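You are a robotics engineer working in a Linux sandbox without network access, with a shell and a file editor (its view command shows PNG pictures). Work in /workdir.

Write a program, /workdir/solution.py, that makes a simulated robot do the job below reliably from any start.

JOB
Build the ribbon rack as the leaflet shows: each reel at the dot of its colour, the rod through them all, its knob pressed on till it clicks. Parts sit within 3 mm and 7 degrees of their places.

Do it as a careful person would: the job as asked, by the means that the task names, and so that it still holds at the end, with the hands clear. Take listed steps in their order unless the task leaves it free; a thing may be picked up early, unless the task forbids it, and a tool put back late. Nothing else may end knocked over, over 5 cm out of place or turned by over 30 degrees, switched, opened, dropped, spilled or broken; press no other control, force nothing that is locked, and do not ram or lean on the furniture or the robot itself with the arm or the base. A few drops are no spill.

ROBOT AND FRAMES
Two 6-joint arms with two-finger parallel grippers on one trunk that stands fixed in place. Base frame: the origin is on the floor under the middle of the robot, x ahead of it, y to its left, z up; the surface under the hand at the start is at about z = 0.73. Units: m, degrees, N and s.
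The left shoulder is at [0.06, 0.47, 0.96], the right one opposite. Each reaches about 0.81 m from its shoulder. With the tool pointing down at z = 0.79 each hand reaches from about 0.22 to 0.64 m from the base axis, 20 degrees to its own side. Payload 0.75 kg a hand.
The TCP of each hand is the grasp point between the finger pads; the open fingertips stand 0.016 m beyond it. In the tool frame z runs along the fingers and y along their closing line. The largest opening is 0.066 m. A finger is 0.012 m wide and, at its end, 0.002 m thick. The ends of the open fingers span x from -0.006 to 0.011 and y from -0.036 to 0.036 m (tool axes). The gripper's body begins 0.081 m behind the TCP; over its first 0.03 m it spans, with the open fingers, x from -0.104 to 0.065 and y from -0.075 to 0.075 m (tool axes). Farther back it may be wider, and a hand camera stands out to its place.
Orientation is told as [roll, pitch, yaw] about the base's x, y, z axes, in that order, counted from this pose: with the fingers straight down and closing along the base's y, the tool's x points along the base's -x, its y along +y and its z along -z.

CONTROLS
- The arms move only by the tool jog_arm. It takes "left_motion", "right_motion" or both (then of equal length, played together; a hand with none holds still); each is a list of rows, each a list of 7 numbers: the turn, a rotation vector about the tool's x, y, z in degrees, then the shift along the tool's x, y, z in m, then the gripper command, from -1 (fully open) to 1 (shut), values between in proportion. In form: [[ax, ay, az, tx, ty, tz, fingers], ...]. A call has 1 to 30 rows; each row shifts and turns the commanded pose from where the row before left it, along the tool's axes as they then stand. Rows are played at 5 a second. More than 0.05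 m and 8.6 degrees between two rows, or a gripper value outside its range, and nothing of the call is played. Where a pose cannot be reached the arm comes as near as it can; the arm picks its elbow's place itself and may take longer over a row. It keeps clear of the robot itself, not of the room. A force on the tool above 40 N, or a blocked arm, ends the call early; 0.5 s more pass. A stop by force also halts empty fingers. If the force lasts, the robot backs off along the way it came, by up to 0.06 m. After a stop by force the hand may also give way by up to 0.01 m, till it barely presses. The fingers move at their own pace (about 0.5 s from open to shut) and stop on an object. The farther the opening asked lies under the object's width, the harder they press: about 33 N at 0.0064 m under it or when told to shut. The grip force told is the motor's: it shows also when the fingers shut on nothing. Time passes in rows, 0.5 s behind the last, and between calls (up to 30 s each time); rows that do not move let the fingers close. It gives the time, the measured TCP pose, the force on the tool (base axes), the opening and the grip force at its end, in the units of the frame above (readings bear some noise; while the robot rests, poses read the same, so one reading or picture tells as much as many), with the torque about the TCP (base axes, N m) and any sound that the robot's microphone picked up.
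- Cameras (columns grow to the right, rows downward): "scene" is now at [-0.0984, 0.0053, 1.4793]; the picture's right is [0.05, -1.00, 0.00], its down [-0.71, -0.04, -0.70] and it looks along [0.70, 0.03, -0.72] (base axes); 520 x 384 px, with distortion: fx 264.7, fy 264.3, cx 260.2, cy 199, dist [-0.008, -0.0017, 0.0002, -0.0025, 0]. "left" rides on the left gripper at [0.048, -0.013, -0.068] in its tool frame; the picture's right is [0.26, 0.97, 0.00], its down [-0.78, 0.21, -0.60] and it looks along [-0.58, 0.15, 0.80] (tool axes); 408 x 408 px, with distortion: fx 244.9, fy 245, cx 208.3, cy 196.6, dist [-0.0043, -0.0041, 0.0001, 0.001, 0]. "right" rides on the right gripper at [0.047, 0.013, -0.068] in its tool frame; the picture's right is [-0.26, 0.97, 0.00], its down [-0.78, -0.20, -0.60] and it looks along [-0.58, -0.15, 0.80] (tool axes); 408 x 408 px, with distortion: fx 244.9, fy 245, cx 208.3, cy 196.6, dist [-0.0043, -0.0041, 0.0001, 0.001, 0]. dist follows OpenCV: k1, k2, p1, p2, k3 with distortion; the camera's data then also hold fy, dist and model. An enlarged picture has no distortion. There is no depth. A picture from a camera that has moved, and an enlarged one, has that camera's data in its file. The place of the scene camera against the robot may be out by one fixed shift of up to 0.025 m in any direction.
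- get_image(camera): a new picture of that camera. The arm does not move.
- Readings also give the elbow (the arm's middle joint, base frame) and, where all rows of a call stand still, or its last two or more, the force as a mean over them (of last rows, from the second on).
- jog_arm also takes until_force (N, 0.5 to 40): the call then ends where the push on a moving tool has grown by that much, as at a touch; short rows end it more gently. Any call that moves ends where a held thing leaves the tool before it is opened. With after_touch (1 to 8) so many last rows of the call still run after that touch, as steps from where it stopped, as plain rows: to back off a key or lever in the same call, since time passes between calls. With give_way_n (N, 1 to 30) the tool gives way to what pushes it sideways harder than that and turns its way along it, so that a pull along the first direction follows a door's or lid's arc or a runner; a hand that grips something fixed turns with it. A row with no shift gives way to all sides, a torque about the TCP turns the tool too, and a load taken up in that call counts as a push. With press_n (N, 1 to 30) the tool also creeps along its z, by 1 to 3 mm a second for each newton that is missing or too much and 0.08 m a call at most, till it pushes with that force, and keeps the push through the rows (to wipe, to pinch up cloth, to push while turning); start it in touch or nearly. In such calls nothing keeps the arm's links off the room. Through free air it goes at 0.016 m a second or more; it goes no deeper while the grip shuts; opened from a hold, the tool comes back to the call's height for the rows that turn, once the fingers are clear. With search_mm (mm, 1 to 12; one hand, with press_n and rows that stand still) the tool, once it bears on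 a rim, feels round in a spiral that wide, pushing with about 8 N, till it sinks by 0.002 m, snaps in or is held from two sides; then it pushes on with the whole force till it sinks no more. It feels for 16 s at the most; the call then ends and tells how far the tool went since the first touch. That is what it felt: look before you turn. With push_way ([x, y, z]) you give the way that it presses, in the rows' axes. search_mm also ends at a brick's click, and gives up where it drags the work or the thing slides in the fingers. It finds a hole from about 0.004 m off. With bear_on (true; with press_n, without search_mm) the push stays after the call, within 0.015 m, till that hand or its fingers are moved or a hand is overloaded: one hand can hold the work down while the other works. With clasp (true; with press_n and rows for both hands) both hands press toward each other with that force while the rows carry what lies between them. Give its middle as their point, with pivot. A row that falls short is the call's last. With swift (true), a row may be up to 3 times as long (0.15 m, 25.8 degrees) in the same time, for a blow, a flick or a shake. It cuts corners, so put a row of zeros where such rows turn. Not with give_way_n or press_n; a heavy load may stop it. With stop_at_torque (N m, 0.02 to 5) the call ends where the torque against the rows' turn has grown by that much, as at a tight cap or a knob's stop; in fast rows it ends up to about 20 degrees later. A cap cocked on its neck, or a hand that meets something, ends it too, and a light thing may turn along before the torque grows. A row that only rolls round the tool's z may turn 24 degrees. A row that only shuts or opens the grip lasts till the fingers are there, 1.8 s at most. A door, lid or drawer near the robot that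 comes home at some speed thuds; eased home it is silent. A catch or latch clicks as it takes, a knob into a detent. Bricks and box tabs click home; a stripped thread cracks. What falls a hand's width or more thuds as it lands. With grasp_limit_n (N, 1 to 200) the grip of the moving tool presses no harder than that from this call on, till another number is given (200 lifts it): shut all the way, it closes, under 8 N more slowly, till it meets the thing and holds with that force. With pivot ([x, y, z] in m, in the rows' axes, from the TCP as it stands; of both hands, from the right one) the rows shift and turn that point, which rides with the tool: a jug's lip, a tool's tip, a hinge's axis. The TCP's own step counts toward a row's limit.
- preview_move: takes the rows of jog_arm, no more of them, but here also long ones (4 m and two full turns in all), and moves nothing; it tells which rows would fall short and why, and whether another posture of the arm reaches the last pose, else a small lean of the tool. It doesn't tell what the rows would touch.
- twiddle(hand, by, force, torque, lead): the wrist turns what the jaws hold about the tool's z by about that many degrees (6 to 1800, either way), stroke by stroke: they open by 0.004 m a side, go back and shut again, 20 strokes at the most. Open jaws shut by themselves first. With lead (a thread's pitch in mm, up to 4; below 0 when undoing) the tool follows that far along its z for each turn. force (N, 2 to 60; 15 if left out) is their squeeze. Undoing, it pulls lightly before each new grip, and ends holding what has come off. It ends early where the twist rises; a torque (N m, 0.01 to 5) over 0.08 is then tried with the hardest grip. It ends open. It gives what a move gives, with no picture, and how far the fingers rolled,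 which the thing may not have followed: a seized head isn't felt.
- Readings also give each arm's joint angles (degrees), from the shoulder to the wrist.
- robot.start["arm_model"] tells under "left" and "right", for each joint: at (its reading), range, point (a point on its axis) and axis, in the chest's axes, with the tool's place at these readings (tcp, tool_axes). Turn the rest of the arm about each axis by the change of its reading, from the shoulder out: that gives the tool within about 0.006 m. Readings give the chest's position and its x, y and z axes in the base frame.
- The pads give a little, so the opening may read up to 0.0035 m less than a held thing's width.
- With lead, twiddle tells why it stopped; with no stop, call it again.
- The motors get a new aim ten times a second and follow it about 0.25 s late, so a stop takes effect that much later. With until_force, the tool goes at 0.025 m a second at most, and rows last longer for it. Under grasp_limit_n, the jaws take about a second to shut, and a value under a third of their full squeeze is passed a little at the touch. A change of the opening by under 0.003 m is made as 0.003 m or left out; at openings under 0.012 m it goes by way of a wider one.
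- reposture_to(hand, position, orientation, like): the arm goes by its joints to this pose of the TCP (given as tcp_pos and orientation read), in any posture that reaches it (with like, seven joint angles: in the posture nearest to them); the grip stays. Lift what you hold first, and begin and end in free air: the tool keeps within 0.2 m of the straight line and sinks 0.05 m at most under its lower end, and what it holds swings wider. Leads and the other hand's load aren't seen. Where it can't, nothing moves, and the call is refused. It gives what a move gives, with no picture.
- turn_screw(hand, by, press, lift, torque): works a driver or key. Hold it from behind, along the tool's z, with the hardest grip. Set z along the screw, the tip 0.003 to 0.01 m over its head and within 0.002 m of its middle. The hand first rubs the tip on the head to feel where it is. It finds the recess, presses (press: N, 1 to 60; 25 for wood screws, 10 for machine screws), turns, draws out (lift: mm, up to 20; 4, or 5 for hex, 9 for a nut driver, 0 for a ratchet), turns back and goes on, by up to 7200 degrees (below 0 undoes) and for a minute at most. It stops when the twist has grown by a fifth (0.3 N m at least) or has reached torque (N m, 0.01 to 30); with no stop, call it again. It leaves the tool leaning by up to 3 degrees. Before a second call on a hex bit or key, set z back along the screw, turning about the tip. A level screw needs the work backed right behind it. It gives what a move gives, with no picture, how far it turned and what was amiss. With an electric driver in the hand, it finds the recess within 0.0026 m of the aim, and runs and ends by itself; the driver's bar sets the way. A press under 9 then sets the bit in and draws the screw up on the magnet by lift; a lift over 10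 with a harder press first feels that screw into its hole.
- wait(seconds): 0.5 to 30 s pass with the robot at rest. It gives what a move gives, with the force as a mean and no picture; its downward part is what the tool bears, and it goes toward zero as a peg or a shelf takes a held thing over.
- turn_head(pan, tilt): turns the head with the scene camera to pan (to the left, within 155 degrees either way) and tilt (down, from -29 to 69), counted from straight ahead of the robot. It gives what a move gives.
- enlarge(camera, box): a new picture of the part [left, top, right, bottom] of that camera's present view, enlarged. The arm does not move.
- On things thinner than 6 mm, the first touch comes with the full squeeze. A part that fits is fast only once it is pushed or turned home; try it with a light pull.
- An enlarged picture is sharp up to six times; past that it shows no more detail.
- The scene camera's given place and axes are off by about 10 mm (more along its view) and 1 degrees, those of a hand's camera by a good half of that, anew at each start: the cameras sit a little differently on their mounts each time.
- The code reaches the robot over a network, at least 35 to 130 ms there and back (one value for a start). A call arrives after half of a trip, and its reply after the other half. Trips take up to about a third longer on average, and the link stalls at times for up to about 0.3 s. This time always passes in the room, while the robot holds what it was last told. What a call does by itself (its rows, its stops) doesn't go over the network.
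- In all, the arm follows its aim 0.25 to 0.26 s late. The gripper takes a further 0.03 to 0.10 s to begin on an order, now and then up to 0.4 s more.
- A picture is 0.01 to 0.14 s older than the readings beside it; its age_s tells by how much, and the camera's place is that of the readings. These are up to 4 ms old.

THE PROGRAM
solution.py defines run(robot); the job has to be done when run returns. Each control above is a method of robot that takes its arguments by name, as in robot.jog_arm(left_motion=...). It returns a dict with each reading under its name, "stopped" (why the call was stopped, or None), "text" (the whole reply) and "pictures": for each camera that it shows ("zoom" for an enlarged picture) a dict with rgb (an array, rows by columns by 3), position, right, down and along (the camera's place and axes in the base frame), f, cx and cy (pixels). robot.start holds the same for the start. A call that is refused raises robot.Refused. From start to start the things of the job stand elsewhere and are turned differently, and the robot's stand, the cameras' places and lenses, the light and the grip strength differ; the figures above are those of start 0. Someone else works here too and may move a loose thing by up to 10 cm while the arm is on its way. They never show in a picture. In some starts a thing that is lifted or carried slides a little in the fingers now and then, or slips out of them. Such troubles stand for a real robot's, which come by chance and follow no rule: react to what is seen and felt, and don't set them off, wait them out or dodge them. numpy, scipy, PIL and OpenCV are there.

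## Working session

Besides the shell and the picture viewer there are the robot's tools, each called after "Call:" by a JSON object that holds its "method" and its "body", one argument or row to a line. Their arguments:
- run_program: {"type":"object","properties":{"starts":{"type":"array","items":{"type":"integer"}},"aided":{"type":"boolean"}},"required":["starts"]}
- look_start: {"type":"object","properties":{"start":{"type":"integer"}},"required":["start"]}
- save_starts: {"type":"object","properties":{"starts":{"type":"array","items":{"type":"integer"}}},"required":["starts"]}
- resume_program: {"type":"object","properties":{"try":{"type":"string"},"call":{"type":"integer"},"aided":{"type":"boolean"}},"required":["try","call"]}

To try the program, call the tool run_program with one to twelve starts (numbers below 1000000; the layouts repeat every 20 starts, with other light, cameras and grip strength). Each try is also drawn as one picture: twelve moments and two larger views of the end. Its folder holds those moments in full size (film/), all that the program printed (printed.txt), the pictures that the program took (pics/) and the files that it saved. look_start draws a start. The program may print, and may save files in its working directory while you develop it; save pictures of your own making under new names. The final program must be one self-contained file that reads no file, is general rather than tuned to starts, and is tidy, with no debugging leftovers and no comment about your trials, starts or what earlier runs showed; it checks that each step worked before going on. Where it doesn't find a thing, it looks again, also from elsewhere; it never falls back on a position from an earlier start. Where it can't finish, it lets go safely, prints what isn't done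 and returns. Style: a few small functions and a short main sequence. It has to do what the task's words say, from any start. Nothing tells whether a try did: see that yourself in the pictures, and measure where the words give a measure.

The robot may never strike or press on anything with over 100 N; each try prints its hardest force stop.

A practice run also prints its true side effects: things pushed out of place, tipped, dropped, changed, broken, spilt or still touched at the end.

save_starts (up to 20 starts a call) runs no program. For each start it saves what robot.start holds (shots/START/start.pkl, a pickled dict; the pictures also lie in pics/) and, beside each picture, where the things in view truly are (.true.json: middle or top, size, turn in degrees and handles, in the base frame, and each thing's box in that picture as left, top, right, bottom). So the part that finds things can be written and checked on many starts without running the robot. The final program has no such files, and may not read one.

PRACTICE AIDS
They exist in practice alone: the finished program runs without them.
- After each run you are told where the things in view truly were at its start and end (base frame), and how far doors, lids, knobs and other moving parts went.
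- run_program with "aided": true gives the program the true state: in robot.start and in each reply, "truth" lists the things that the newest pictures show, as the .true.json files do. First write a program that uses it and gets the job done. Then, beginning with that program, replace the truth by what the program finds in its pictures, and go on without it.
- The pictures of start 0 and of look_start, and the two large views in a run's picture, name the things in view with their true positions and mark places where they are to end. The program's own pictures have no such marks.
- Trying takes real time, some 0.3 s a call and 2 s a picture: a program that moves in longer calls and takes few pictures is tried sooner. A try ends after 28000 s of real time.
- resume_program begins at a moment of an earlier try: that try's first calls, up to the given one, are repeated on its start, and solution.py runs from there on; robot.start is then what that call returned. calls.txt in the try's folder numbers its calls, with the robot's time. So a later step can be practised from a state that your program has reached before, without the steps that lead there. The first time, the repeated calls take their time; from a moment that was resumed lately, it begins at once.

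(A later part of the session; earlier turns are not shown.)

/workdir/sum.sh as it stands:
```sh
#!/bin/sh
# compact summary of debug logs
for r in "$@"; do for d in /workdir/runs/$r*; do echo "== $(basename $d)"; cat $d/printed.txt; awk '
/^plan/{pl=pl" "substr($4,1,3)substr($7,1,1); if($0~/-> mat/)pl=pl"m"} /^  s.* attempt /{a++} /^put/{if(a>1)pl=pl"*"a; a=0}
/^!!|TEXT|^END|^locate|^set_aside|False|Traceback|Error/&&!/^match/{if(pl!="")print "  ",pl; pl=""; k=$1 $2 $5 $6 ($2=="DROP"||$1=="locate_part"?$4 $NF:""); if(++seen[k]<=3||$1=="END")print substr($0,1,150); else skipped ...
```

```bash
cd /workdir && cat src/f_eyes.py src/g_plan.py
```

```text
# ---------------------------------------------------------------- looking

TRUNK = Body('trunk', [box((-200, 165), (-560, 560), (700, 835), 'unknown', 500)])

# How far a body may have shifted and turned along its own axes since it was last seen.
RESTING, SLIDING = [1.5, 1.5, 1.5, 1, 1, 1], [1.5, 1.5, 0, 0, 0, 0.7]
IN_HAND, STEADY = [1.5, 0.4, 1.5, 1, 2, 1], [0.5, 0.5, 0.5, 0.1, 0.1, 0.1]


class Bench:
    """The robot, the kit and what is known of where everything is."""

    def __init__(self, robot):
        self.kit = Kit()
        reading = robot.wait(seconds=0.5)
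        self.left, self.right = self.arms = Arm(robot, 'left', 1, reading), Arm(robot, 'right', -1, reading)
        self.left.mate, self.right.mate = self.right, self.left
        self.head = Camera(robot, 'scene')
        self.views, self.lost = [], []

    @property
    def things(self):
        return [thing for thing in self.kit.things if thing not in self.lost]

    @property
    def bodies(self):
        return [self.kit.table] + self.things + [body for arm in self.arms for body in arm.bodies + arm.limbs]

    def surroundings(self, *but):
        return Bulk([body for body in [TRUNK, self.kit.table] + self.things if body not in but])

    def find_mat(self):
        """Sweeps the head's picture for the mat; returns whether its edges bear the pose out."""
        kit, view = self.kit, self.head.view()
        fixed = [kit.mat, kit.holders]
        around = pose((400, 0, MAT_HEIGHT)) @ variations((160, 10), (200, 10), 0, 0, 0, (8, 4))
        sweep(view, [kit.table] + fixed, fixed, kit.mat, around, 4)
        free = {kit.mat: [20, 20, 0, 0, 0, 3], self.head: [3, 3, 10, 1, 1, 1]}
        return Fit([view], [kit.table] + kit.things, free, fixed, (7, 4, 3)).agreement()[0] > 0.4

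    def find_base(self):
        """Sweeps a closer picture for the base; returns whether its edges bear the pose out."""
        base, before = self.kit.base, self.kit.base.local
        rack = [thing for thing in self.things if thing.rides_on(base)]
        view = self.head.close_view(base.world[:3, 3], 650)
        Fit([view], self.bodies, {self.head: [1, 1, 1, 0.2, 0.2, 0.2]}, [self.kit.mat, self.kit.holders], (7, 4, 3))
        for shifts, turns, width in ((120, 5), (36, 4), 4), ((12, 1.5), (6, 1), 2.5):
            sweep(view, self.bodies, rack, base, base.local @ variations(shifts, shifts, 0, 0, 0, turns), width)
        share, total = Fit([view], self.bodies, {base: [5, 5, 0, 0, 0, 3]}, rack, (7, 4, 3)).agreement(base)
        if share < 0.65 or total < 40:
            base.local = before
        return base.local is not before

    def calibrate(self, arm, views):
        """Finds how the hand's camera sits from the outline of the fingers; returns whether they were clearly seen."""
        walls = [box((-900, 900), (-900, 900), (300, 310), 'white', 500), box((-310, -300), (-900, 900), (-900, 900), 'white', 500)]
        scene, camera = arm.fingers + [Body('backdrop', walls, arm.hand)], arm.camera
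        shifted, tries = variations((18, 2), (18, 2), (18, 2), 0, 0, 0) @ camera.given, []
        for view, width in product(views, (9, 5)):
            camera.local = camera.given
            sweep(view, scene, arm.fingers, camera, shifted, width)
            share, _ = Fit(views, scene, {camera: [6, 6, 6, 0.5, 0.5, 0.5]}, arm.fingers).agreement()
            contrast = sum(sweep(v, scene, arm.fingers, camera, camera.local[None], 2) for v in views)
            tries.append((contrast, share, camera.local))
        _, share, camera.local = max(tries, key=lambda t: t[0])
        return share > 0.7

    def look(self, arm, free={}, closely=()):
        """Fits the hand and the free things to a new picture and to close views, given as (camera, point, width)."""
        view, spread = arm.camera.view(), arm.spread()
        if spread[3:].max() > 1.5:
            turns = arm.camera.local @ variations(0, 0, 0, (10, 1), (10, 1), (6, 2)) @ inverse(arm.camera.local)
            sweep(view, self.bodies, self.things, arm.hand, arm.hand.local @ turns, 5)
        self.views = [view] + [camera.close_view(point, width) for camera, point, width in closely]
        carriers = {arm.hand: spread, **{camera.parent or camera: STEADY for camera, _, _ in closely}}
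        Fit(self.views, self.bodies, carriers, [thing for thing in self.things if thing is not arm.held], (12, 7))
        carriers[arm.hand] = np.minimum(spread, 2)
        fit = Fit(self.views, self.bodies, {**carriers, **free}, self.things, (7, 4, 3))
        for body in free:
            fit = self.regain(fit, {**carriers, **free}, body, arm.held if body is arm.grasp else body)
        if fit.agreement()[0] > 0.5:
            arm.learn(fit.covariance[:6, :6])
        else:
            arm.reckon()
        return fit

    def regain(self, fit, free, body, thing):
        """Sweeps for a thing that fits badly and may have slid, where it rests or in the fingers; returns the best fit."""
        share, total = fit.agreement(thing)
        if share > 0.45 or total < 20:
            return fit
        if body is thing:
            at = pose(carry(body.local, body.middle))
            slides = at @ variations((15, 1.5), (15, 1.5), 0, 0, 0, (12, 1.5)) @ inverse(at) @ body.local
        else:
            slides = variations((12, 1.5), 0, (12, 1.5), 0, (30, 2), 0) @ body.local
        before = [b.local for b in free]
        tries = [(max(share + 0.2, 0.5), fit, before)]
        for view in self.views:
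            sweep(view, self.bodies, [thing], body, slides, 3)
            fit = Fit(self.views, self.bodies, free, self.things, (7, 4, 3))
            share, found = fit.agreement(thing)
            tries.append((share * min(1, 1.5 * found / total), fit, [b.local for b in free]))
            restore(free, before)
        _, fit, best = max(tries, key=lambda t: t[0])
        restore(free, best)
        return fit

    def check(self, arm, free, closely=()):
        """Looks, and raises Missing if the base or another of the free things is not there."""
        before = [body.local for body in free]
        fit = self.look(arm, free, closely)
        for thing in self.things:
            if thing in free and fit.denies(thing):
                restore(free, before)
                raise Missing(thing)
        return fit


def restore(bodies, locals_):
    for body, local in zip(bodies, locals_):
        body.local = local


def likely_poses(part, skin, sightings, guesses):
    """The poses of a part that the sightings bear out best, from the guesses, from random hints and from their turnings."""
    to_middle, back = pose(part.middle), pose(-part.middle)
    faces = poses_from(np.c_[np.zeros((24, 3)), Rotation.create_group('O').as_rotvec(degrees=True)])

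    def support(poses, points):
        sunk = MAT_HEIGHT - 5 - (poses[:, 2, :3] @ skin[:60, :3].T).min(1) - poses[:, 2, 3]
        return sum(sighting.support(skin[:points], poses) for sighting in sightings) - np.maximum(sunk, 0) / 10

    def climb(poses):
        for scale in np.geomspace(6, 0.5, 14):
            steps = RANDOM.normal(size=(len(poses), 24, 6)) * (RANDOM.random((len(poses), 24, 6)) < 0.6)
            steps[:, 0] = 0
            steps *= scale * np.r_[1, 1, 1, np.full(3, 130 / part.size)]
            tries = poses[:, None] @ to_middle @ poses_from(steps.reshape(-1, 6)).reshape(-1, 24, 4, 4) @ back
            scores = support(tries.reshape(-1, 4, 4), int(150 + 150 / scale)).reshape(-1, 24)
            poses = tries[np.arange(len(poses)), scores.argmax(1)]
        return poses[np.argsort(-support(poses, 2000))]

    yaws = poses_from(np.outer(RANDOM.uniform(0, 360, 4000), np.eye(6)[5]))
    leans = poses_from(np.outer(np.maximum(RANDOM.uniform(-45, 45, 4000), 0), np.eye(6)[3]))
    seeds = np.vstack([sighting.hints(skin, yaws @ leans @ faces[RANDOM.integers(24, size=4000)]) for sighting in sightings])
    poses = climb(np.vstack([guesses, distinct(part, seeds[np.argsort(-support(seeds, 60))[:600]], 40)]))
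    turnings = distinct(part, poses, 3)[:, None] @ to_middle @ faces @ back
    return distinct(part, climb(distinct(part, turnings.reshape(-1, 4, 4), 72)), 6)


def distinct(part, poses, most):
    """The first of these poses, leaving out those that look like an earlier one."""
    kept = poses[:1]
    for T in poses[1:]:
        misses = (np.linalg.inv(kept) @ T)[:, None] @ part.turns
        alike = (np.trace(misses, axis1=2, axis2=3) > 3.9) & (np.linalg.norm(misses[..., :3, 3], axis=2) < 10)
        if not alike.any():
            kept = np.vstack([kept, [T]])
        if len(kept) == most:
            break
    return kept


def best_fit(bench, part, skin, sightings, poses):
    """Fits the part's edges from each of these poses and keeps the best; returns how sure that is, from 0 to 1."""
    bulk, others, tries = Bulk([part], part.world), bench.surroundings(part), []
    for T in poses:
        part.local = inverse(part.parent.world) @ T
        for reaches in (12, 7), (7, 4, 3):
            fit = Fit(bench.views, bench.bodies + [part], {part: [4, 4, 4, 10, 10, 10]}, [part], reaches)
        share, total = fit.agreement(faint=True)
        sunk_or_afloat = max(0, -1 - carry(part.local, part.corners)[:, 2].min(), bulk.gap(part.world, others, 30) - 4)
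        sureness = share * total / (total + 30) - sunk_or_afloat / 10
        support = sum(sighting.support(skin, part.world[None])[0] for sighting in sightings[-6:])
        tries.append((sureness + support / 4, sureness * (support > 0.3), part.local))
    _, sureness, part.local = max(tries, key=lambda t: t[0])
    part.local = raised(part.local, max(0, -carry(part.local, part.corners)[:, 2].min()))
    return sureness


# ---------------------------------------------------------------- choosing grips and ways

Way = namedtuple('Way', 'cost arm grip turn place landing')


@cache
def hand_bulks(opening):
    fingers = [Body('finger', finger_shape(s), local=pose(s * opening / 2 * Y)) for s in (-1, 1)]
    return Bulk(fingers), Bulk([Body('palm', palm_shape())])


def stance(arm, poses, opening, others, slack=0):
    """The cost and the number of the best of these hand poses that is in reach and leaves room, less the slack."""
    fingers, palm = hand_bulks(opening)
    costs = np.where(poses[:, 2, 2] < -0.2, arm.strain(poses), np.inf) + 0.5 * np.abs(poses[:, 2, 1])
    best = np.inf, 0
    for k in np.argsort(costs):
        if costs[k] >= best[0]:
            break
        room = palm.gap(poses[k], others)
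        if room > 2:
            room = min(room, 2.5 * (fingers.gap(poses[k], others, 5) + slack))
        if room > 2 and costs[k] + 6 / room - 0.5 < best[0]:
            best = costs[k] + 6 / room - 0.5, k
    return best


def first_leg(bench, part, goal, stops, grips, spare=(), slack=0):
    """The first leg of the easiest way to the goal, by stops where the part changes hands or grips if need be."""
    others, places = bench.surroundings(part), [part, goal, *stops]
    holds = [(arm, grip, n >= len(grips)) for arm in bench.arms if not arm.held for n, grip in enumerate([*grips, *spare])]
    stances = np.array([[stance(arm, place.world @ part.turns @ grip.pose, grip.opening, others, slack * (place is part))
                         for arm, grip, _ in holds] for place in places])
    extra = [[np.inf if is_spare and place.parent is bench.kit.base else grip.cost + 1.5 for _, grip, is_spare in holds]
             for place in places]
    extra += np.array([[2.0 * (place.name == 'clearing')] for place in places])
    legs = stances[:, None, :, 0] + (stances[..., 0] + extra)[None]
    legs[:, 0] = np.inf
    to_go = np.where(np.arange(len(places)) == 1, 0, np.inf)
    for _ in range(4):
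        to_go = np.minimum(to_go, (legs.min(2) + to_go).min(1))
    costs = legs[0] + to_go[:, None]
    place, hold = np.unravel_index(costs.argmin(), costs.shape)
    (arm, grip, _), (taking, setting) = holds[hold], part.turns[stances[[0, place], hold, 1].astype(int)]
    return Way(costs.min(), arm, grip, taking, places[place], places[place].world @ setting @ grip.pose)


def clearings(bench, part):
    """Free places on the mat where the part can rest, or from where a rail tips onto its broad side."""
    kit = bench.kit
    bulk, others = Bulk([part], part.world), bench.surroundings(part, kit.mat, kit.table)
    standing, lying, tipping = ((0, 0, 0), 0), ((90, 0, 0), 0), ((0, 48, 0), 5)
    postures = {'end': (standing, lying), 'divider': (standing, lying), 'knob': (lying,),
                'rail': (tipping if abs(part.world[2, 0]) > 0.7 else standing,)}
    places = []
    for tilt, height in postures.get(part.name, (standing,)):
        for T in distinct(part, np.array([turned(Z, yaw) @ pose(turn=tilt) for yaw in range(0, 360, 45)]), 8):
            middle, low = carry(T, part.middle), carry(T, part.corners)[:, 2].min()
            for x, y in [(-50, 0), (-120, 0), *product((-105, 12), (-370, -290, -170, 170, 290, 370))]:
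                place = Body('clearing', (), kit.mat, pose((x - middle[0], y - middle[1], height - low)) @ T)
                if bulk.gap(place.world, others) >= 12 and (np.abs(carry(place.local, part.corners)) < (165, 440, 99)).all():
                    places.append(place)
    return places


def plan(bench, part, goal, stops):
    """How to take the part next and where to set it; one that lies awkwardly goes by way of the mat."""
    way = first_leg(bench, part, goal, stops, part.grips)
    for slack, bearable in (0, 14), (2.5, 99), (6, 99):
        if way.cost > bearable:
            way = first_leg(bench, part, goal, stops + clearings(bench, part), part.grips, part.spare, slack)
    if way.cost == np.inf:
        raise Stuck(f'no hand can bring the {part.name} to its place')
    return way


def clear_path(bench, arm, T):
    """Joint angles along the lowest way to T that keeps the hand and its load clear."""
    moving = arm.bodies + ([arm.held] if arm.held else [])
    hand, others = Bulk(moving, arm.hand.world), Bulk([b for b in bench.bodies + [TRUNK] if b not in moving + arm.limbs])
    needed = min(hand.gap(P, others, 20) for P in (arm.hand.local, T)) * 0.8
    paths = []
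    for lift in (0, 25, 50, 80, 120, 170):
        stops = [raised(arm.hand.local, lift), raised(T, lift), T] if lift else [T]
        stops = [arm.q] + [arm.joints(arm.within_reach(P)) for P in stops]
        path = np.vstack([arm.arc(a, b) for a, b in zip(stops, stops[1:])])
        room = min(hand.gap(arm.tool(q), others, 20) for q in np.vstack([path, (path[1:] + path[:-1]) / 2]))
        paths.append((room, path))
        if room >= needed:
            break
    return max(paths, key=lambda path: path[0])[1]
```

```bash
cd /workdir && cat src/h_moves.py
```

```text
# ---------------------------------------------------------------- moving the hands

def travel(bench, arm, T):
    """Moves the hand to T, or as near as it reaches."""
    T = arm.within_reach(T)
    for _ in range(3):
        if max(apart(arm.hand.local, T)) > 14:
            arm.follow(clear_path(bench, arm, T))
    if max(apart(arm.hand.local, T)) > 25:
        raise Stuck(f'the {arm.name} hand is held up')


def travel_both(bench, targets):
    """Moves each hand to its target; the one that withdraws farther to its own side goes first."""
    for arm in sorted(targets, key=lambda arm: (arm.hand.local - targets[arm])[1, 3] * arm.side):
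        travel(bench, arm, targets[arm])


def beside(bench, arm, y):
    """A post for the idle hand on its own side, with its camera on the place y along the base."""
    return bench.kit.base.world @ post((-10, y + arm.side * 215, 135), -arm.side * 90, 20)


def lift(arm, height):
    arm.glide(raised(arm.hand.local, 16), 4)
    arm.glide(arm.within_reach(raised(arm.hand.local, height - 16)), 10)


def rise(bench):
    """Takes both hands straight up till they are above everything on the mat."""
    for arm in bench.arms:
        arm.width = 0 if arm.held else max(arm.width, 20)
        if arm.hand.local[2, 3] < MAT_HEIGHT + 110:
            lift(arm, MAT_HEIGHT + 130 - arm.hand.local[2, 3])
        arm.width = 0 if arm.held else FULL_OPENING


def step_aside(bench, x=-40, y=300):
    travel_both(bench, {arm: bench.kit.mat.world @ post((x, arm.side * y, 170), -arm.side * 40, 20) for arm in bench.arms})


def grasp(bench, part, way):
    """Closes the hand on the part, while the other hand, if empty, goes to watch the place it is meant for."""
    arm, idle, base = way.arm, way.arm.mate, bench.kit.base
    free = {part: RESTING, base: SLIDING}

    def target():
        return part.world @ way.turn @ way.grip.pose

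    arm.width = min(way.grip.opening + 20, FULL_OPENING)
    targets = {arm: raised(backed(target(), 35), 30)}
    if not idle.held:
        ys = [(inverse(base.world) @ T)[1, 3] for T in (targets[arm], way.place.world)]
        idle.width, targets[idle] = FULL_OPENING, beside(bench, idle, max(ys, key=lambda y: y * idle.side))
    travel_both(bench, targets)
    if not idle.held:
        bench.check(idle, {base: SLIDING})
    bench.check(arm, free)
    others, roomy = bench.surroundings(), min(way.grip.opening + 10, FULL_OPENING)
    arm.width = max(roomy, way.grip.opening, key=lambda width: round(hand_bulks(width)[0].gap(target(), others, 4)))
    for _ in range(3):
        arm.glide(backed(target(), 28), 10)
        bench.check(arm, free)
        arm.settle(backed(target(), 26), 1.5)
        arm.glide(backed(target(), 12), 6)
        arm.settle(backed(target(), 11), 2.2, 2)
        arm.glide(target(), 6)
        if arm.settle(target(), 1.2, 3) < 3.5:
            break
    else:
        arm.glide(backed(target(), 32), 6)
        raise Missing(part)
    arm.set_fingers(0)
    arm.way = way
    if abs(arm.opening - way.grip.across) > 3.5:
        let_go(arm)
        raise Missing(part)


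def take(bench, part, way):
    grasp(bench, part, way)
    bench.look(way.arm, {part: RESTING, bench.kit.base: SLIDING})
    way.arm.held, way.arm.grasp.local = part, np.eye(4)
    part.ride_on(way.arm.grasp)


def let_go(arm):
    arm.held = None
    arm.set_fingers(arm.way.grip.opening)
    arm.glide(backed(arm.hand.local, 32), 6)


@contextmanager
def holding(bench, thing, way):
    """Holds a thing that stays on what it rests on."""
    grasp(bench, thing, way)
    try:
        yield
    finally:
        let_go(way.arm)


# ---------------------------------------------------------------- fitting the parts

class Delivery:
    """A held part on its way to a place, which it enters from a vantage along that vantage's longest axis."""

    def __init__(self, bench, arm, place):
        self.bench, self.arm, self.place, self.part, self.base = bench, arm, place, arm.held, bench.kit.base
        self.lower, self.vantage = LOWERING[self.part.name if place.parent is self.base else 'mat']
        self.axis = np.abs(self.vantage) == np.abs(self.vantage).max()
        self.axes = place.local[:3, :3] if place.parent is self.base else np.eye(3)
        poses = place.world @ self.part.turns @ arm.hand.within(self.part)
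        cost, k = stance(arm, poses, arm.way.grip.opening, bench.surroundings(self.part))
        if cost == np.inf:
            k = np.argmin([sum(apart(T, arm.way.landing)) for T in poses])
        self.part.local = self.part.local @ inverse(self.part.turns[k])

    def hand(self, at=(0, 0, 0), offset=np.eye(4)):
        """The hand's pose that holds the part this far from its place."""
        return self.place.parent.world @ pose(self.axes @ at) @ self.place.local @ offset @ self.arm.hand.within(self.part)

    def miss(self, point=(0, 0, 0)):
        """How far a point of the part is from its place."""
        return carry(self.part.within(self.place.parent) - self.place.local, point) @ self.axes

    def look(self, point=(0, 0, 20), overhead=False):
        cameras = [self.arm.mate.camera] + [self.bench.head] * overhead
        closely = [(camera, carry(self.part.world, point), 140) for camera in cameras]
        return self.bench.check(self.arm, {self.arm.grasp: IN_HAND, self.base: SLIDING}, closely)

    def seated(self):
        self.look()
        return self.part.sits(self.place, 2.2, 6)

    def force(self, *along_place):
        return self.place.world[:3, :3] @ along_place

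    def back_off(self):
        self.arm.glide(self.hand(self.axis * self.vantage), 5)

    def attempt(self):
        """Tries once to bring the part into its place; draws it back if that fails."""
        travel(self.bench, self.arm, self.hand(self.vantage))
        done = False
        try:
            self.look(overhead=True)
            done = self.lower(self)
        finally:
            if not done:
                self.back_off()
        return done


def lower_on_mat(job):
    job.arm.glide(job.hand((0, 0, 14)), 8)
    job.look()
    job.arm.settle(job.hand((0, 0, 7)), 1.0, 3)
    job.arm.glide(job.hand((0, 0, -2)), 3)
    if job.miss()[2] > 1:
        job.arm.glide(job.hand((0, 0, -3)), 3)
    job.look()
    return job.part.sits(job.place, 5, 5)


def lower_plate(job):
    """Dips one lower corner into the slot, draws it to the slot's corner and stands the plate up."""
    arm, s = job.arm, job.arm.side

    def at(x, y, z, lean, tip):
        corner = turned(X, -s * lean) @ turned(Y, -tip) @ pose((22, -3 * s, 0))
        return job.hand((x - 22.3, s * (3.3 - y), BASE_TOP - SLOT_FLOOR + z), corner)

    arm.glide(at(3, 1.5, 10, 7, 7), 8)
    job.look()
    arm.settle(at(3, 1.5, 2.5, 7, 7))
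    stations = [((3, 1.5, -1, 7, 7), (0, 0, -2.2), 3), ((2, -0.5, -2.5, 7, 7), (0, 2.2, -2.2), 4),
                ((0, 0, -5, 3, 6), (-3, 1.5, -3), 4), ((0, 0, -6, 0, 0), (-3, 1.5, -4.5), 5),
                ((0.3, 0.3, -12, 0, 0), (0, 0, -6), 5), ((0.3, 0.3, -12, 0, 0), (0, 0, -3), 2)]
    arm.press([(at(*p), job.force(f[0], s * f[1], f[2]), n) for p, f, n in stations], job.part.world[:3, 3])
    return job.seated()


def lower_reel(job):
    arm = job.arm
    arm.glide(job.hand((0, 0, 50)), 8)
    job.look((0, 0, 0))
    arm.settle(job.hand((0, 0, 45)), 0.7)
    arm.glide(job.hand((0, 0, 34)), 4)
    if job.miss()[2] < 38:
        arm.glide(job.hand((0, 0, 12)), 5)
        job.look((0, 0, 0))
        arm.glide(job.hand((0, 0, -0.5)), 3)
    return job.seated()


def lower_rail(job):
    """Lowers the rail onto its pins, and rubs it round on their tips if they miss the holes."""
    arm, far = job.arm, (0, -102 * job.arm.side, 0)
    arm.glide(job.hand((0, 0, 22)), 8)
    job.look(far)
    arm.settle(job.hand((0, 0, 15)), 0.7)
    job.look(far)
    arm.settle(job.hand((0, 0, 14)), 0.7, 3)
    arm.glide(job.hand((0, 0, 5)), 3)
    if job.miss()[2] > 7.5:
        circle = [(3 * np.cos(a), 3 * np.sin(a), 7) for a in np.arange(7) * np.pi / 3] + [(0, 0, 5)]
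        arm.press([(job.hand(at), job.force(0, 0, -1), 2) for at in circle], job.part.world[:3, 3])
    if job.miss()[2] < 8.5:
        arm.glide(job.hand((0, 0, -1)), 3)
    job.look(far)
    return (np.abs([job.miss((0, y, 0)) for y in (-102, 102)]) < (4.5, 4.5, 8)).all()


def thread_rod(job):
    """Leads the tip through one plate after the other, and tries again a little aside where it meets one."""
    bench, arm, watcher, s = job.bench, job.arm, job.arm.mate, job.arm.side
    for k in range(7):
        touch, middle = slot_y(k) - 2 - ROD_TIP, (0, 90 - 25 * k, 0)
        if k in (0, 2):
            travel(bench, watcher, beside(bench, watcher, 30 * s) if k else job.base.world @ post((15, 10 * s, 170), 90 * s, 5))
            bench.look(watcher)
        for x, z in ((0, 0), (0, 0), (0, 2), (0, -2), (2, 0), (-2, 0)):
            if k == 0 or job.miss()[1] > touch - 8:
                arm.glide(job.hand((x, touch - 10, z + 1.5)), 5)
                job.look(middle, True)
                arm.settle(job.hand((x, touch - 4, z + 1.5)), 1.0, 3)
                job.look(middle, True)
            arm.glide(job.hand((x, touch + 9, z + 1.5)), 3)
            job.look(middle, True)
            if job.miss()[1] > touch + 5:
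                break
        else:
            return False
    arm.glide(job.hand((0, 1, 1)), 3)
    job.look()
    return job.miss()[1] > -3


def press_on_knob(job):
    """Slips the knob over the rod's tip, with the other hand behind the rod's head, and presses till it clicks."""
    bench, arm, knob, rod = job.bench, job.arm, job.part, job.bench.kit.rod
    backing = first_leg(bench, rod, Body('place', (), job.base, rod.within(job.base)), (), BACKING_GRIPS)
    if backing.cost == np.inf:
        raise Stuck("no hand can back the rod's head")
    with holding(bench, rod, backing):
        arm.glide(job.hand((0, 24, 0)), 8)
        job.look((0, -10, 0), True)
        arm.settle(job.hand((0, 18, 1)), 0.7)
        arm.glide(job.hand((0, 1, 1)), 2)
        job.look((0, -10, 0), True)
        for push in (14, 19, 24, 30, 35, 39) if knob.within(rod)[1, 3] < ROD_TIP + 2 else ():
            rests = {a: a.aim for a in bench.arms}
            bends = {a: a.bend(job.force(0, -push if a is arm else push, 0), knob.world[:3, 3]) for a in bench.arms}
            replies = [jog({a: rests[a] + np.outer((0.31, 0.62, 1), bends[a]) for a in bench.arms}),
                       jog({a: np.linspace(a.aim, rests[a], 4)[1:] for a in bench.arms})]
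            knob.clicked = any(sound in str(reply.get('heard')) for reply in replies for sound in ('snap', 'click'))
            if knob.clicked:
                break
    return knob.clicked


LOWERING = {'end': (lower_plate, (0, 0, 70)), 'divider': (lower_plate, (0, 0, 70)), 'reel': (lower_reel, (0, 0, 68)),
            'rail': (lower_rail, (0, 0, 55)), 'rod': (thread_rod, (0, -262, 15)), 'knob': (press_on_knob, (0, 40, 20)),
            'mat': (lower_on_mat, (0, 0, 45))}


def put(bench, arm, place):
    """Carries the held part to the place, lets go of it once it sits there and sees that it stays."""
    job = Delivery(bench, arm, place)
    if np.abs(job.miss()[~job.axis]).max() < 4 and job.part.sits(place, np.inf, 10):
        job.back_off()
    else:
        lift(arm, 45)
    if not any(job.attempt() for _ in range(4)):
        raise Stuck(f'the {job.part.name} would not go into its place')
    job.part.ride_on(place.parent)
    let_go(arm)
    bench.check(arm, {job.part: RESTING, job.base: SLIDING}, [(arm.mate.camera, job.part.world[:3, 3], 140)])


def set_aside(bench, arm):
    """Puts the held part down on the free place of the mat that the hand reaches best."""
    part, others = arm.held, bench.surroundings(arm.held)
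    places = clearings(bench, part)
    costs = [stance(arm, place.world @ part.turns @ arm.hand.within(part), arm.way.grip.opening, others)[0]
             + apart(place.world, part.world)[0] / 200 for place in places]
    if min(costs, default=np.inf) == np.inf:
        raise Stuck(f'there is no place to put the {part.name} down')
    place = places[np.argmin(costs)]
    travel(bench, arm.mate, beside(bench, arm.mate, arm.mate.side * max(0, arm.mate.side * place.local[1, 3])))
    put(bench, arm, place)


def draw_base(bench):
    """Draws the base by one of its wedges to where both hands reach all of it well."""
    base = bench.kit.base
    for leeway in (1.3, 1, 1, 1):
        x, y, _, _, _, yaw = twist(base.local)
        if (np.abs([x - 56, y, yaw]) < leeway * np.array([14, 25, 6])).all():
            return
        goal = Body('place', (), bench.kit.mat, pose((54, np.clip(y, -12, 12), 0)))
        dx, dy, _, _, _, turn = twist(goal.within(base))
        drag = 6 * unit(np.array([dx, dy, np.radians(turn) * 75])) * (1, 1, 75)
        grips = [grip((-19, y, 36.5), 0, 0, t, (22, 32), abs(drag[2] + 19 * drag[1] + y * drag[0]) / 60)
                 for y in slot_y(np.arange(6) + 0.5) for t in (20, 30, 40, 48)]
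        way = first_leg(bench, base, goal, (), grips)
        if way.cost == np.inf:
            return
        with holding(bench, base, way):
            force = base.world[:3, :3] @ np.r_[drag[:2], 0]
            start, end = way.arm.hand.local, goal.world @ way.arm.hand.within(base)
            way.arm.press([(start, force, 3), (end, force, 18), (end, 0 * force, 3)], start[:3, 3])
            base.local = goal.local
        locate_base(bench)


# ---------------------------------------------------------------- finding what has gone astray

def locate_base(bench):
    for x, y in ((-40, 300), (-100, 380), (30, 400)):
        step_aside(bench, x, y)
        if bench.find_base():
            return
    raise Stuck('the base was not found')


def locate_part(bench, part):
    """Looks for a part with all three cameras, from one side after the other, till they agree on its pose."""
    part.ride_on(bench.kit.mat)
    skin, sightings, poses = part.skin(), [], part.world[None]
    point = np.r_[carry(part.world, part.middle)[:2], MAT_HEIGHT + 20]
    for swing, distances, enough in (0, (170, 170), 0.6), (20, (70, 230), 0.55), (-20, (230, 70), 0.5), (0, (170, 170), 0.3):
        spot = np.clip(point, (270, -400, 0), (560, 400, MAT_HEIGHT + 60))
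        headings = [np.degrees(np.arctan2(spot[1] - 470 * arm.side, spot[0] - 60)) + swing for arm in bench.arms]
        travel_both(bench, {arm: pose(spot, heading * Z) @ post((-distance, 0, 140), 0, 10)
                            for arm, heading, distance in zip(bench.arms, headings, distances)})
        bench.look(bench.right)
        for width in (1000, part.size + 90):
            bench.look(bench.left, {}, [(camera, point, width) for camera in (bench.head, bench.left.camera, bench.right.camera)])
            sightings = sightings[-9:] + [Sighting(view, bench.bodies) for view in bench.views[1:]]
            poses = likely_poses(part, skin, sightings, poses)
            point = carry(poses[0], part.middle)
        if best_fit(bench, part, skin, sightings, poses) > enough:
            if (np.abs(carry(part.within(bench.kit.base), part.middle)[:2]) < (62, 125)).all():
                part.ride_on(bench.kit.base)
            return
    raise Stuck(f'the {part.name} was not found')


def recover(bench):
    """Finds all that is lost. A part that is still held is put down and then sought anew."""
    if bench.lost:
        rise(bench)
    if bench.kit.base in bench.lost:
        bench.lost.remove(bench.kit.base)
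        locate_base(bench)
    for part in list(bench.lost):
        locate_part(bench, part)
        bench.lost.remove(part)
    for arm in bench.arms:
        if part := arm.held:
            set_aside(bench, arm)
            raise Missing(part)
```

```bash
cd /workdir && cat src/z_main.py
```

```text
# ---------------------------------------------------------------- the job

Step = namedtuple('Step', 'part goal stops')


def survey(bench):
    """Finds the mat and the base, and learns how the cameras sit and how the arms' readings err."""
    if not bench.find_mat():
        travel_both(bench, {arm: post((330, arm.side * 480, 1020), 0, 10) for arm in bench.arms})
        if not bench.find_mat():
            raise Stuck('the mat was not found')
    bench.find_base()
    for arm in bench.arms:
        views, calibrated = [arm.camera.first], False
        for (x, y, z), heading, tilt in (((-20, 200, 170), 0, 10), ((40, 330, 160), -90, 20), ((-40, 300, 170), -40, 20)):
            travel(bench, arm, bench.kit.mat.world @ post((x, arm.side * y, z), arm.side * heading, tilt))
            if not calibrated:
                views.append(arm.camera.view())
                calibrated = bench.calibrate(arm, views)
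            bench.look(arm)
    locate_base(bench)


def colour_costs(bench, spots, middle):
    """For each spot, which is a list of solids, how unlike each paint it looks."""
    costs, seen = np.zeros((len(spots), len(PAINTS))), np.zeros(len(spots))
    for x, y, heading in ((-110, 0, 0), (-70, 50, -30), (-70, -50, 30), (-140, 30, 0), (-30, 90, -60)):
        travel(bench, bench.left, post(middle + (x, y, 150), heading, 10))
        bench.look(bench.left, {bench.kit.base: SLIDING}, [(bench.head, middle, 300)])
        for sighting in (Sighting(view, bench.bodies) for view in bench.views):
            for k, spot in enumerate(spots):
                shows = binary_erosion(np.isin(sighting.solid, [id(solid) for solid in spot]))
                costs[k] += np.minimum(sighting.unlike[shows], 0.7).sum(0)
                seen[k] += shows.sum()
        if seen.min() > 8:
            break
    if (seen <= 8).sum() > len(spots) // 6:
        raise Stuck('the colours could not be seen')
    return costs / np.maximum(seen, 8)[:, None]


def share_colours(costs):
    return [COLOURS[k] for k in linear_sum_assignment(costs[:, COLOURS])[1]]


def match_reels(bench):
    """Returns the reels in the order of the dots that have their colours, and whether the base is turned round."""
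    kit = bench.kit
    ribbons = [[solid for solid in reel.solids if solid.paint == DOT] for reel in kit.reels]
    colours = share_colours(colour_costs(bench, ribbons, np.mean([reel.world[:3, 3] for reel in kit.reels], 0)))
    for ribbon, colour in zip(ribbons, colours):
        for solid in ribbon:
            solid.paint = colour
    dots = [solid for solid in kit.base.solids if solid.paint == DOT]
    costs = colour_costs(bench, [[dot] for dot in dots], carry(kit.base.world, BASE_TOP * Z))
    row = (costs[:, WOOD] - costs[:, COLOURS].min(1)).reshape(6, 2).sum(0).argmax()
    for dot, blank, colour in zip(dots[row::2], dots[1 - row::2], share_colours(costs[row::2])):
        dot.paint, blank.paint = colour, WOOD
    return [kit.reels[colours.index(dot.paint)] for dot in dots[row::2]], row == 1


def leaflet(kit, reels, turned_round):
    """The leaflet's steps in three stages; each stage locks in the parts of the one before."""
    slots = [kit.on_base(0, slot_y(k), SLOT_FLOOR) for k in (6, 0, 5, 4, 3, 2, 1)]
    bays = [kit.on_base(0, slot_y(k + 0.5), AXLE) for k in range(6)]
    standing = [Step(plate, slot, slots) for plate, slot in zip(kit.ends + kit.dividers, slots)]
    standing += [Step(reel, bay, bays) for reel, bay in zip(reels, bays)]
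    rests = [Body('place', (), kit.mat, kit.rod.local @ turned(Z, turn)) for turn in (0, 180)]
    rod = Step(kit.rod, kit.on_base(0, -1, AXLE - 1, 180 * turned_round), rests)
    knob = Step(kit.knob, kit.on_base(0, 116, AXLE - 1, 180 * turned_round), [])
    return standing, [rod], [knob] + [Step(rail, kit.on_base(x, 0, 48), []) for rail, x in zip(kit.rails, (50, -50))]


def open_steps(steps):
    return [step for step in steps if not getattr(step.part, 'clicked', step.part.sits(step.goal))]


def advance(bench, step):
    """Brings a part one leg nearer to its goal."""
    others = [part for part in bench.kit.parts if part is not step.part]
    stops = [stop for stop in step.stops if not any(part.sits(stop, 8, 180) for part in others)]
    way = plan(bench, step.part, step.goal, stops)
    take(bench, step.part, way)
    put(bench, way.arm, way.place)


def inspect(bench, parts):
    """Looks over the rack from both sides and from above; raises Missing for a part that is not in it."""
    base, before = bench.kit.base, [part.local for part in parts]
    rise(bench)
    travel_both(bench, {arm: base.world @ post((-110, arm.side * 190, 150), -arm.side * 60, 15) for arm in bench.arms})
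    bench.check(bench.right, {base: SLIDING})
    closely = [(camera, carry(base.world, (0, 0, AXLE)), 300) for camera in (bench.head, bench.right.camera)]
    bench.check(bench.left, {base: SLIDING, **dict.fromkeys(parts, RESTING)}, closely)
    restore(parts, before)


def work(bench, steps):
    """Works at the first open step till none is left, and makes good what goes wrong on the way."""
    parts, effort, trouble = [step.part for step in steps], Counter(), None
    while max(effort.values(), default=0) < 24:
        part = next((step.part for step in open_steps(steps)), None)
        effort[part] += 1
        try:
            recover(bench)
            if not open_steps(steps):
                return inspect(bench, parts)
            draw_base(bench)
            advance(bench, open_steps(steps)[0])
        except Missing as missing:
            bench.lost.append(missing.thing if missing.thing in parts else bench.kit.base)
            trouble = f'the {missing} keeps going astray'
        except Stuck as stuck:
            effort[part] += 5
            trouble = stuck
    raise Stuck(trouble)


def withdraw(bench):
    """Puts down whatever is still held and takes the hands clear."""
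    for arm in bench.arms:
        with suppress(Stuck, Missing):
            if arm.held:
                set_aside(bench, arm)
    with suppress(Stuck, Missing):
        rise(bench)
        step_aside(bench)


def run(robot):
    bench, stages = Bench(robot), []
    try:
        survey(bench)
        stages = leaflet(bench.kit, *match_reels(bench))
        for steps in stages:
            work(bench, steps)
    except Stuck as trouble:
        left = Counter(step.part.name for steps in stages for step in open_steps(steps))
        print(f'Stopped: {trouble}. Not in place:', ', '.join(f'{n} x {name}' for name, n in left.items()) or 'not known')
    withdraw(bench)
```

```bash
cd /workdir && cat t30.py && cat t24.py && cat exp/debug.py && cat exp/drop.py && cat ed.py && nproc && free -g
```

```text
from dev import *
import time
def finds(run):
    f=open(glob.glob(f'runs/{run}*/finds.pkl')[0],'rb'); J=[]
    while True:
        try: J.append(pickle.load(f))
        except EOFError: return J
def test(run,f,show=None):
    b=None; sight=[]; n=f['n']; poses=None; t=time.time()
    for k in (n-2,n-1):
        b,*_=replay(run,k,'post',b); part=every(b)[f['part']]
        if poses is None: skin=part.skin(); poses=part.world[None]
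        sight+=[Sighting(v,b.bodies) for v in b.views[1:]]
        poses=likely_poses(part,skin,sight,poses)
    ok=best_fit(b,part,skin,sight,poses); T=part.local
    fit=Fit(b.views,b.bodies+[part],{part:[.01]*6},[part],(3,)); part.local=T
    mid=carry(part.world,part.middle); tr=[x for x in f['truth'] or () if part.name in x['name'].split()[-1]]
    x=min(tr,key=lambda x:np.linalg.norm(np.array(x['centre'])*1000-mid)) if tr else None
    print(run,n,part.name,ok,'%.2f %d'%fit.agreement(),mid.round(0),'y axis',part.world[:3,1].round(2),'truth',x and (x['centre'],x['yaw'],x['tilt']),'%.0fs'%(time.time()-t),flush=True)
    return [cv2.resize(overlay(m,2),None,fx=.5,fy=.5,interpolation=cv2.INTER_AREA) for m in fit.marks]
if __name__=='__main__':
    ims=[]
    for f in finds(sys.argv[1]):
        if len(sys.argv)<3 or str(f['n']) in sys.argv[2:]: ims+=(test(sys.argv[1],f)+[np.zeros((9,9,3),np.uint8)]*4)[:4]
    save('pics/m1.png',ims,4)
from dev import *
import time
mats=pickle.load(open('mats.pkl','rb')); rng=np.random.default_rng(1)
def drop(part,x,y,R):
    T=turned(Z,rng.uniform(0,360))@R; m=carry(T,part.middle); part.parent=b.kit.mat; part.local=pose((x-m[0],y-m[1],-carry(T,part.corners)[:,2].min()))@T
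I,FX,FY=np.eye(4),turned(X,90),turned(Y,90)
for idx,R,region in ((0,FX,(-130,60,-400,-140)),(2,FX,(-60,140,-400,-140)),(0,I,(-130,60,-400,-140)),(7,FX,(-130,140,140,400)),(7,I,(-130,140,140,400)),(13,I,(-130,0,-300,0)),(14,I,(-130,100,140,300)),(14,FX,(-130,100,140,300)),(15,I,(-150,-30,-100,100)),(15,FY,(-150,-30,-100,100))):
  for trial in range(int(sys.argv[1]) if len(sys.argv)>1 else 3):
    n=rng.integers(20); b=Bench(Fake(n)); kit=b.kit; kit.mat.local=mats[n][0]; kit.base.local=pose((58,0,0))
    steps=sum(leaflet(kit,[kit.reels[k] for k in (4,0,5,2,3,1)],False),[])
    for s in steps[:idx]: s.part.parent,s.part.local=kit.base,s.goal.local
    step=steps[idx]; part=step.part
    for _ in range(500):
        drop(part,rng.uniform(*region[:2]),rng.uniform(*region[2:]),R)
        if Bulk([part]).gap(np.eye(4),b.surroundings(part,kit.mat,kit.table))>1: break
    t=time.time(); legs='%s n%d %s: '%(part.name,n,twist(part.local).round(0))
    for _ in range(6):
        stops=[p for p in step.stops if not any(q.sits(p,8,180) for q in kit.parts if q is not part)]
        try: w=plan(b,part,step.goal,stops)
        except Stuck: legs+='XXXX'; break
        legs+='%.0f %s a%d t%d>%d %s | '%(w.cost,w.arm.name[0],w.grip.across,np.degrees(np.arccos(-(part.world@w.turn@w.grip.pose)[2,2]*.9999)),np.degrees(np.arccos(-w.landing[2,2]*.9999)),w.place.parent.name[0]+str(w.place.local[:2,3].round(0)))
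        part.parent,part.local=w.place.parent,w.place.local
        if part.sits(step.goal): break
    print(legs,'%.0fs'%(time.time()-t),flush=True)

# ---- debugging wrappers (practice only)
import sys,time,pickle,traceback
PICS=[0]; STATES=open('states.pkl','wb'); JOGS=open('jogs.pkl','wb'); LAST=[None]; FINDS=open('finds.pkl','wb')
def every(b): return [b.kit.table]+b.kit.things+[x for a in b.arms for x in a.bodies+a.limbs]+[b.head]+[x for a in b.arms for x in (a.camera,a.grasp)]
np.set_printoptions(precision=1,suppress=True,linewidth=220,floatmode='fixed')
SHOT=[0]; CALLS=[0]; LOGF=open('log.txt','w'); T0=time.time()
def log(*a): print(*a,file=LOGF,flush=True)
def shot(name,fit,sc=1.25):
    ims=[]
    for m in fit.marks:
        v=m.view; k=sc*408/max(v.size)
        im=cv2.resize(v.rgb.clip(0,255).astype(np.uint8),None,fx=k,fy=k,interpolation=cv2.INTER_CUBIC)
        px=v.project(m.in_camera()); ok=(m.weight>0.1)&(np.abs(m.misses())<1.2)
        for p,g in zip(px,ok): cv2.circle(im,tuple(np.round(((p+0.5)*k-0.5)*16).astype(int)),13,(0,255,0) if g else (255,0,255),-1,cv2.LINE_AA,4)
        ims.append(cv2.copyMakeBorder(im,0,max(0,510-im.shape[0]),0,0,0)[:510])
    if ims: cv2.imwrite('s%03d_%s.jpg'%(SHOT[0],name),np.hstack(ims)[...,::-1],[cv2.IMWRITE_JPEG_QUALITY,85])
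class Counting:
    def __init__(s,r): s.r=r; s.start=r.start; s.Refused=r.Refused
    def __getattr__(s,n):
        def f(**k):
            CALLS[0]+=1; r=getattr(s.r,n)(**k)
            PICS[0]+=len(r.get('pictures',()))
            if r.get('truth'): LAST[0]=r['truth']
            extra=[l for l in r['text'].split('\n') if n in('jog_arm','wait') and not l.startswith(('t:','left_','right_','chest','head','stops so far','left joints','right joints'))and 'joints allow' not in l]
            if extra and any(e.strip() for e in extra): log('   TEXT',CALLS[0],' | '.join(extra)[:300])
            return r
        return f
_jog=jog
def jog(aims):
    before={a.name:(a.q.copy(),a.aim.copy()) for a in aims}
    r=_jog(aims); who=[sys._getframe(k).f_code.co_name for k in range(1,6) ]
    pickle.dump(dict(c=CALLS[0],t=r['t'],who=who,arms={a.name:dict(q0=before[a.name][0],aim0=before[a.name][1],rows=np.array(v),q=a.q.copy(),mate=a.mate.q.copy(),force=r[a.name+'_wrist_force'],held=a.held and a.held.name,opening=a.opening) for a,v in aims.items()}),JOGS); JOGS.flush()
    if len(aims)==2: log('   both c%d'%CALLS[0],r['left_wrist_force'],r['right_wrist_force'],r.get('heard'),r['stopped'])
    return r
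_look=Bench.look
def look(self,arm,free={},*a,**k):
    before={b:b.local.copy() for b in [arm.hand,*free]}
    E=every(self); pre=[b.local.copy() for b in E]; pic=PICS[0]; spread=arm.spread()
    fit=_look(self,arm,free,*a,**k)
    pickle.dump(dict(n=SHOT[0]+1,pic=pic,arm=arm.name,pre=pre,post=[b.local.copy() for b in E],parent=[E.index(b.parent) if b.parent else -1 for b in E],spread=spread,lost=[E.index(b) for b in self.lost],
        errors=[x.errors.copy() for x in self.arms],free={E.index(b):v for b,v in free.items()},cams=[v.camera.name for v in self.views],paints=[[s.paint for s in b.solids] for b in E],held=[E.index(x.held) if x.held else -1 for x in self.arms]),STATES); STATES.flush()
    SHOT[0]+=1; fr=sys._getframe(1); job=None
    while fr.f_code.co_name in('look','check'):
        if isinstance(fr.f_locals.get('self'),Delivery): job=fr.f_locals['self']
        fr=fr.f_back
    who=fr.f_code.co_name
    s='  s%03d c%d %s %s %.2f'%(SHOT[0],CALLS[0],who,arm.name[0],fit.agreement()[0])
    for b,T in before.items():
        t=twist(inverse(T)@b.local); shown=arm.held if b is arm.grasp else b
        s+=' | %s %.1f/%.1f'%(b.name,np.linalg.norm(t[:3]),np.linalg.norm(t[3:]))
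        if b is not arm.hand and shown is not None: s+=' (%.2f %d)'%fit.agreement(shown)
    if job: s+=' miss %s'%np.r_[job.miss(),job.part.miss(job.place)[3:]]
    log(s); shot(who,fit); return fit
Bench.look=look
def traced(name,say,owner=None):
    f=getattr(owner,name) if owner else globals()[name]
    def g(*a,**k):
        try: r=f(*a,**k)
        except (Stuck,Missing) as e:
            log('!!',name,'c%d %ds'%(CALLS[0],time.time()-T0),type(e).__name__,e); raise
        s=say(r,*a)
        if s is not None: log(name,'c%d %ds'%(CALLS[0],time.time()-T0),s)
        return r
    if owner: setattr(owner,name,g)
    else: globals()[name]=g
def where(p): return '%s %s'%(p.parent.name,twist(p.local))
traced('plan',lambda w,b,p,*a:'%s cost %.1f'%(p.name,w.cost)+' %s tilt %d across %d at %s -> %s'%(w.arm.name,np.degrees(np.arccos(-w.grip.pose[2,2])),w.grip.across,w.grip.pose[:3,3],where(w.place)))
traced('grasp',lambda r,b,p,w:'%s open %.1f grip err %s'%(p.name,w.arm.opening,twist(inverse(p.world@w.turn@w.grip.pose)@w.arm.hand.world)))
traced('put',lambda r,b,a,pl:'%s base %s'%([(p.name,p.miss(pl)) for p in b.kit.parts if p.sits(pl,10,30)],twist(b.kit.base.local)[[0,1,5]]))
traced('colour_costs',lambda r,b,spots,m:' '.join('%s%.2f/%.2f'%(PAINT_NAMES[COLOURS[c[COLOURS].argmin()]][:2],c[COLOURS].min(),c[WOOD]) for c in r))
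traced('match_reels',lambda r,b:'%s %s'%([b.kit.reels.index(x) for x in r[0]],r[1]))
traced('draw_base',lambda r,b:None)
traced('find_base',lambda r,b:'%s %s'%(r,twist(b.kit.base.local)[[0,1,5]]),Bench)
traced('find_mat',lambda r,b:'%s %s'%(r,twist(b.kit.mat.local)[[0,1,5]]),Bench)
traced('calibrate',lambda r,b,a,v:'%s %s'%(r,a.camera.local[:3,3]),Bench)
traced('inspect',lambda r,*a:'ok')
traced('set_aside',lambda r,*a:'ok')
traced('locate_part',lambda r,b,p:'%s %s world middle %s'%(p.name,where(p),carry(p.world,p.middle)))
traced('work',lambda r,*a:'ok')
def truth(name):
    return [(t.get('name'),t.get('middle'),t.get('turn')) for t in LAST[0] or () if name in str(t.get('name'))]
_confirm=best_fit
def best_fit(bench,part,skin,sightings,poses):
    r=_confirm(bench,part,skin,sightings,poses); T=part.local
    fit=Fit(bench.views,bench.bodies+[part],{part:[.01]*6},[part],(3,)); part.local=T
    SHOT[0]+=1; shot('confirm',fit); log('  s%03d confirm %ds %.2f (%.2f %d) %s'%(SHOT[0],time.time()-T0,r,*fit.agreement(),where(part)),carry(part.world,part.middle)); pickle.dump(dict(n=SHOT[0],truth=LAST[0],part=every(bench).index(part),ok=r,local=part.local),FINDS); FINDS.flush(); return r
_run=run
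def run(robot):
    try: _run(Counting(robot))
    except Exception: log(traceback.format_exc()); raise
    log('END c%d %ds'%(CALLS[0],time.time()-T0))

DROPPED=set(); DR=np.random.default_rng(SEED)
_attempt=Delivery.attempt
def attempt(job):
    if job.part not in DROPPED and job.part in TODROP:
        DROPPED.add(job.part); arm=job.arm
        path=clear_path(job.bench,arm,arm.within_reach(job.hand(job.vantage))); k=int(DR.uniform(0,0.95)*len(path))
        if k: arm.follow(path[:k])
        log('!! DROP',job.part.name,'at',carry(job.part.within(job.bench.kit.mat),job.part.middle),'k',k,len(path))
        arm.width=min(arm.opening+12,66); arm.held=None; arm.play([arm.aim]*3); arm.held=job.part; arm.set_fingers(0)
        log('!! still held')
    return _attempt(job)
Delivery.attempt=attempt
def run(robot):
    global TODROP
    bench=Bench(robot); survey(bench); kit=bench.kit
    steps=sum(leaflet(kit,*match_reels(bench)),[]); TODROP=[steps[k].part for k in DROPS]
    for k in DO:
        try: work(bench,[steps[k]])
        except Stuck as e:
            log('!! GAVE UP',k,e); print('gave up',k,steps[k].part.name,e)
            pass
            for p in bench.lost: p.parent,p.local=kit.mat,pose((0,0,-500))
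            bench.lost.clear()
    withdraw(bench)
def sub(p,*pairs):
    p='/workdir/'+p; s=open(p).read()
    for a,b in zip(pairs[::2],pairs[1::2]):
        assert s.count(a)==1,(p,a,s.count(a)); s=s.replace(a,b)
    open(p,'w').write(s)
def swap(p,start,end,new):
    p='/workdir/'+p; s=open(p).read(); i=s.index(start); j=s.index(end,i+1) if end else len(s)
    open(p,'w').write(s[:i]+new+s[j:])
2
               total        used        free      shared  buff/cache   available
Mem:               3           0           3           0           0           3
Swap:              0           0           0
```

```bash
cd /workdir && N=70 ./sum.sh 034; ls runs | tail -8
```

```text
== 034_start30
gave up 0 end the end was not found
gave up 2 divider the divider was not found
gave up 15 rail no hand can bring the rail to its place
    endr
!! DROP end at [ 54.7 -39.0 147.0] k 35 47
!! put c48 70s Missing end
!! locate_part c92 264s Stuck the end was not found
!! locate_part c134 455s Stuck the end was not found
!! work c134 455s Stuck the end was not found
!! GAVE UP 0 the end was not found
    endr
!! DROP end at [  49.4 -146.2  102.7] k 29 38
!! put c151 495s Missing end
locate_part c162 517s end mat [  65.9 -145.0    2.9   72.7    4.1    5.3] world middle [ 496.1 -169.5  749.9]
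    endrm endrm endrm endrm endrm endrm endr divr
!! DROP divider at [ 103.7 -115.8  123.9] k 8 17
!! put c388 842s Missing divider
!! locate_part c432 1015s Stuck the divider was not found
!! work c474 1193s Stuck the divider was not found
!! GAVE UP 2 the divider was not found
    divr divr
!! DROP divider at [  97.0 -282.6   97.1] k 5 21
!! put c536 1292s Missing divider
locate_part c547 1312s divider mat [  98.1 -283.0   10.5   -0.9   -0.4  179.6] world middle [ 527.3 -281.5  776.5]
    divr divr divr
!! DROP divider at [  93.5 -392.0   76.7] k 1 22
!! put c655 1473s Missing divider
locate_part c679 1538s divider mat [  94.1 -392.1    0.2    0.1    0.4    0.5] world middle [ 525.8 -390.5  766.2]
    divr reel
!! DROP reel at [103.0 253.8 119.8] k 9 27
!! put c740 1635s Missing reel
locate_part c751 1656s reel mat [104.4 256.6  28.1  69.6  -4.0 159.8] world middle [524.0 258.3 767.1]
    reel reel reel
!! DROP reel at [103.4 272.4  96.7] k 16 43
!! put c866 1821s Missing reel
locate_part c879 1843s reel mat [ 89.5 277.5  28.1 128.5 -47.1  80.8] world middle [508.7 278.9 767.1]
    reel reel reel reel
!! DROP reel at [-41.5 305.7  73.9] k 1 37
!! put c1039 2062s Missing reel
locate_part c1052 2082s reel mat [ -39.0  305.5   28.1 -173.5    0.8   46.9] world middle [379.7 304.6 767.1]
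    reel rodr
!! DROP rod at [-52.9  -0.7  68.7] k 1 22
!! put c1114 2180s Missing rod
locate_part c1127 2205s rod mat [ -21.9   -1.4    8.3    1.3 -130.8    3.3] world middle [402.4  -1.9 747.3]
    rodrm rodr knol
!! DROP knob at [ 47.7 155.8  75.2] k 9 10
!! put c1251 2459s Missing knob
locate_part c1264 2484s knob mat [  47.9  155.9   11.1   -0.3 -170.9   -0.4] world middle [469.3 156.5 750.1]
    knol
   TEXT 1312 heard: snap
    rail
!! DROP rail at [ 52.6 -15.3 114.9] k 10 17
!! put c1348 2651s Missing rail
locate_part c1359 2675s rail base [ -41.6  -14.2   45.0  127.5   -5.0 -124.0] world middle [438.1 -14.0 784.0]
    rairm
!! put c1391 2740s Missing rail
locate_part c1404 2765s rail mat [  14.7 -289.1    4.2    0.7   -0.1  178.9] world middle [ 444.2 -289.0  743.2]
    rair*2
!! inspect c1452 2887s Missing rail
locate_part c1485 3014s rail mat [127.4  -2.3  30.8  36.5  17.5 169.6] world middle [551.7  -0.2 769.8]
!! plan c1485 3015s Stuck no hand can bring the rail to its place
!! plan c1485 3017s Stuck no hand can bring the rail to its place
!! plan c1485 3018s Stuck no hand can bring the rail to its place
!! work c1485 3018s Stuck no hand can bring the rail to its place
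!! GAVE UP 15 no hand can bring the rail to its place
    rair
!! DROP rail at [-124.6    3.6   59.3] k 2 9
!! put c1503 3053s Missing rail
locate_part c1516 3075s rail mat [-124.1    3.7    4.1 -180.0   -0.6   -0.0] world middle [300.2   1.3 743.1]
    rail
END c1561 3155s
(1 repeats)
028_start5
029_start21
030_start26
031_start23
031_start41
032_start61
033_start81
034_start30
```

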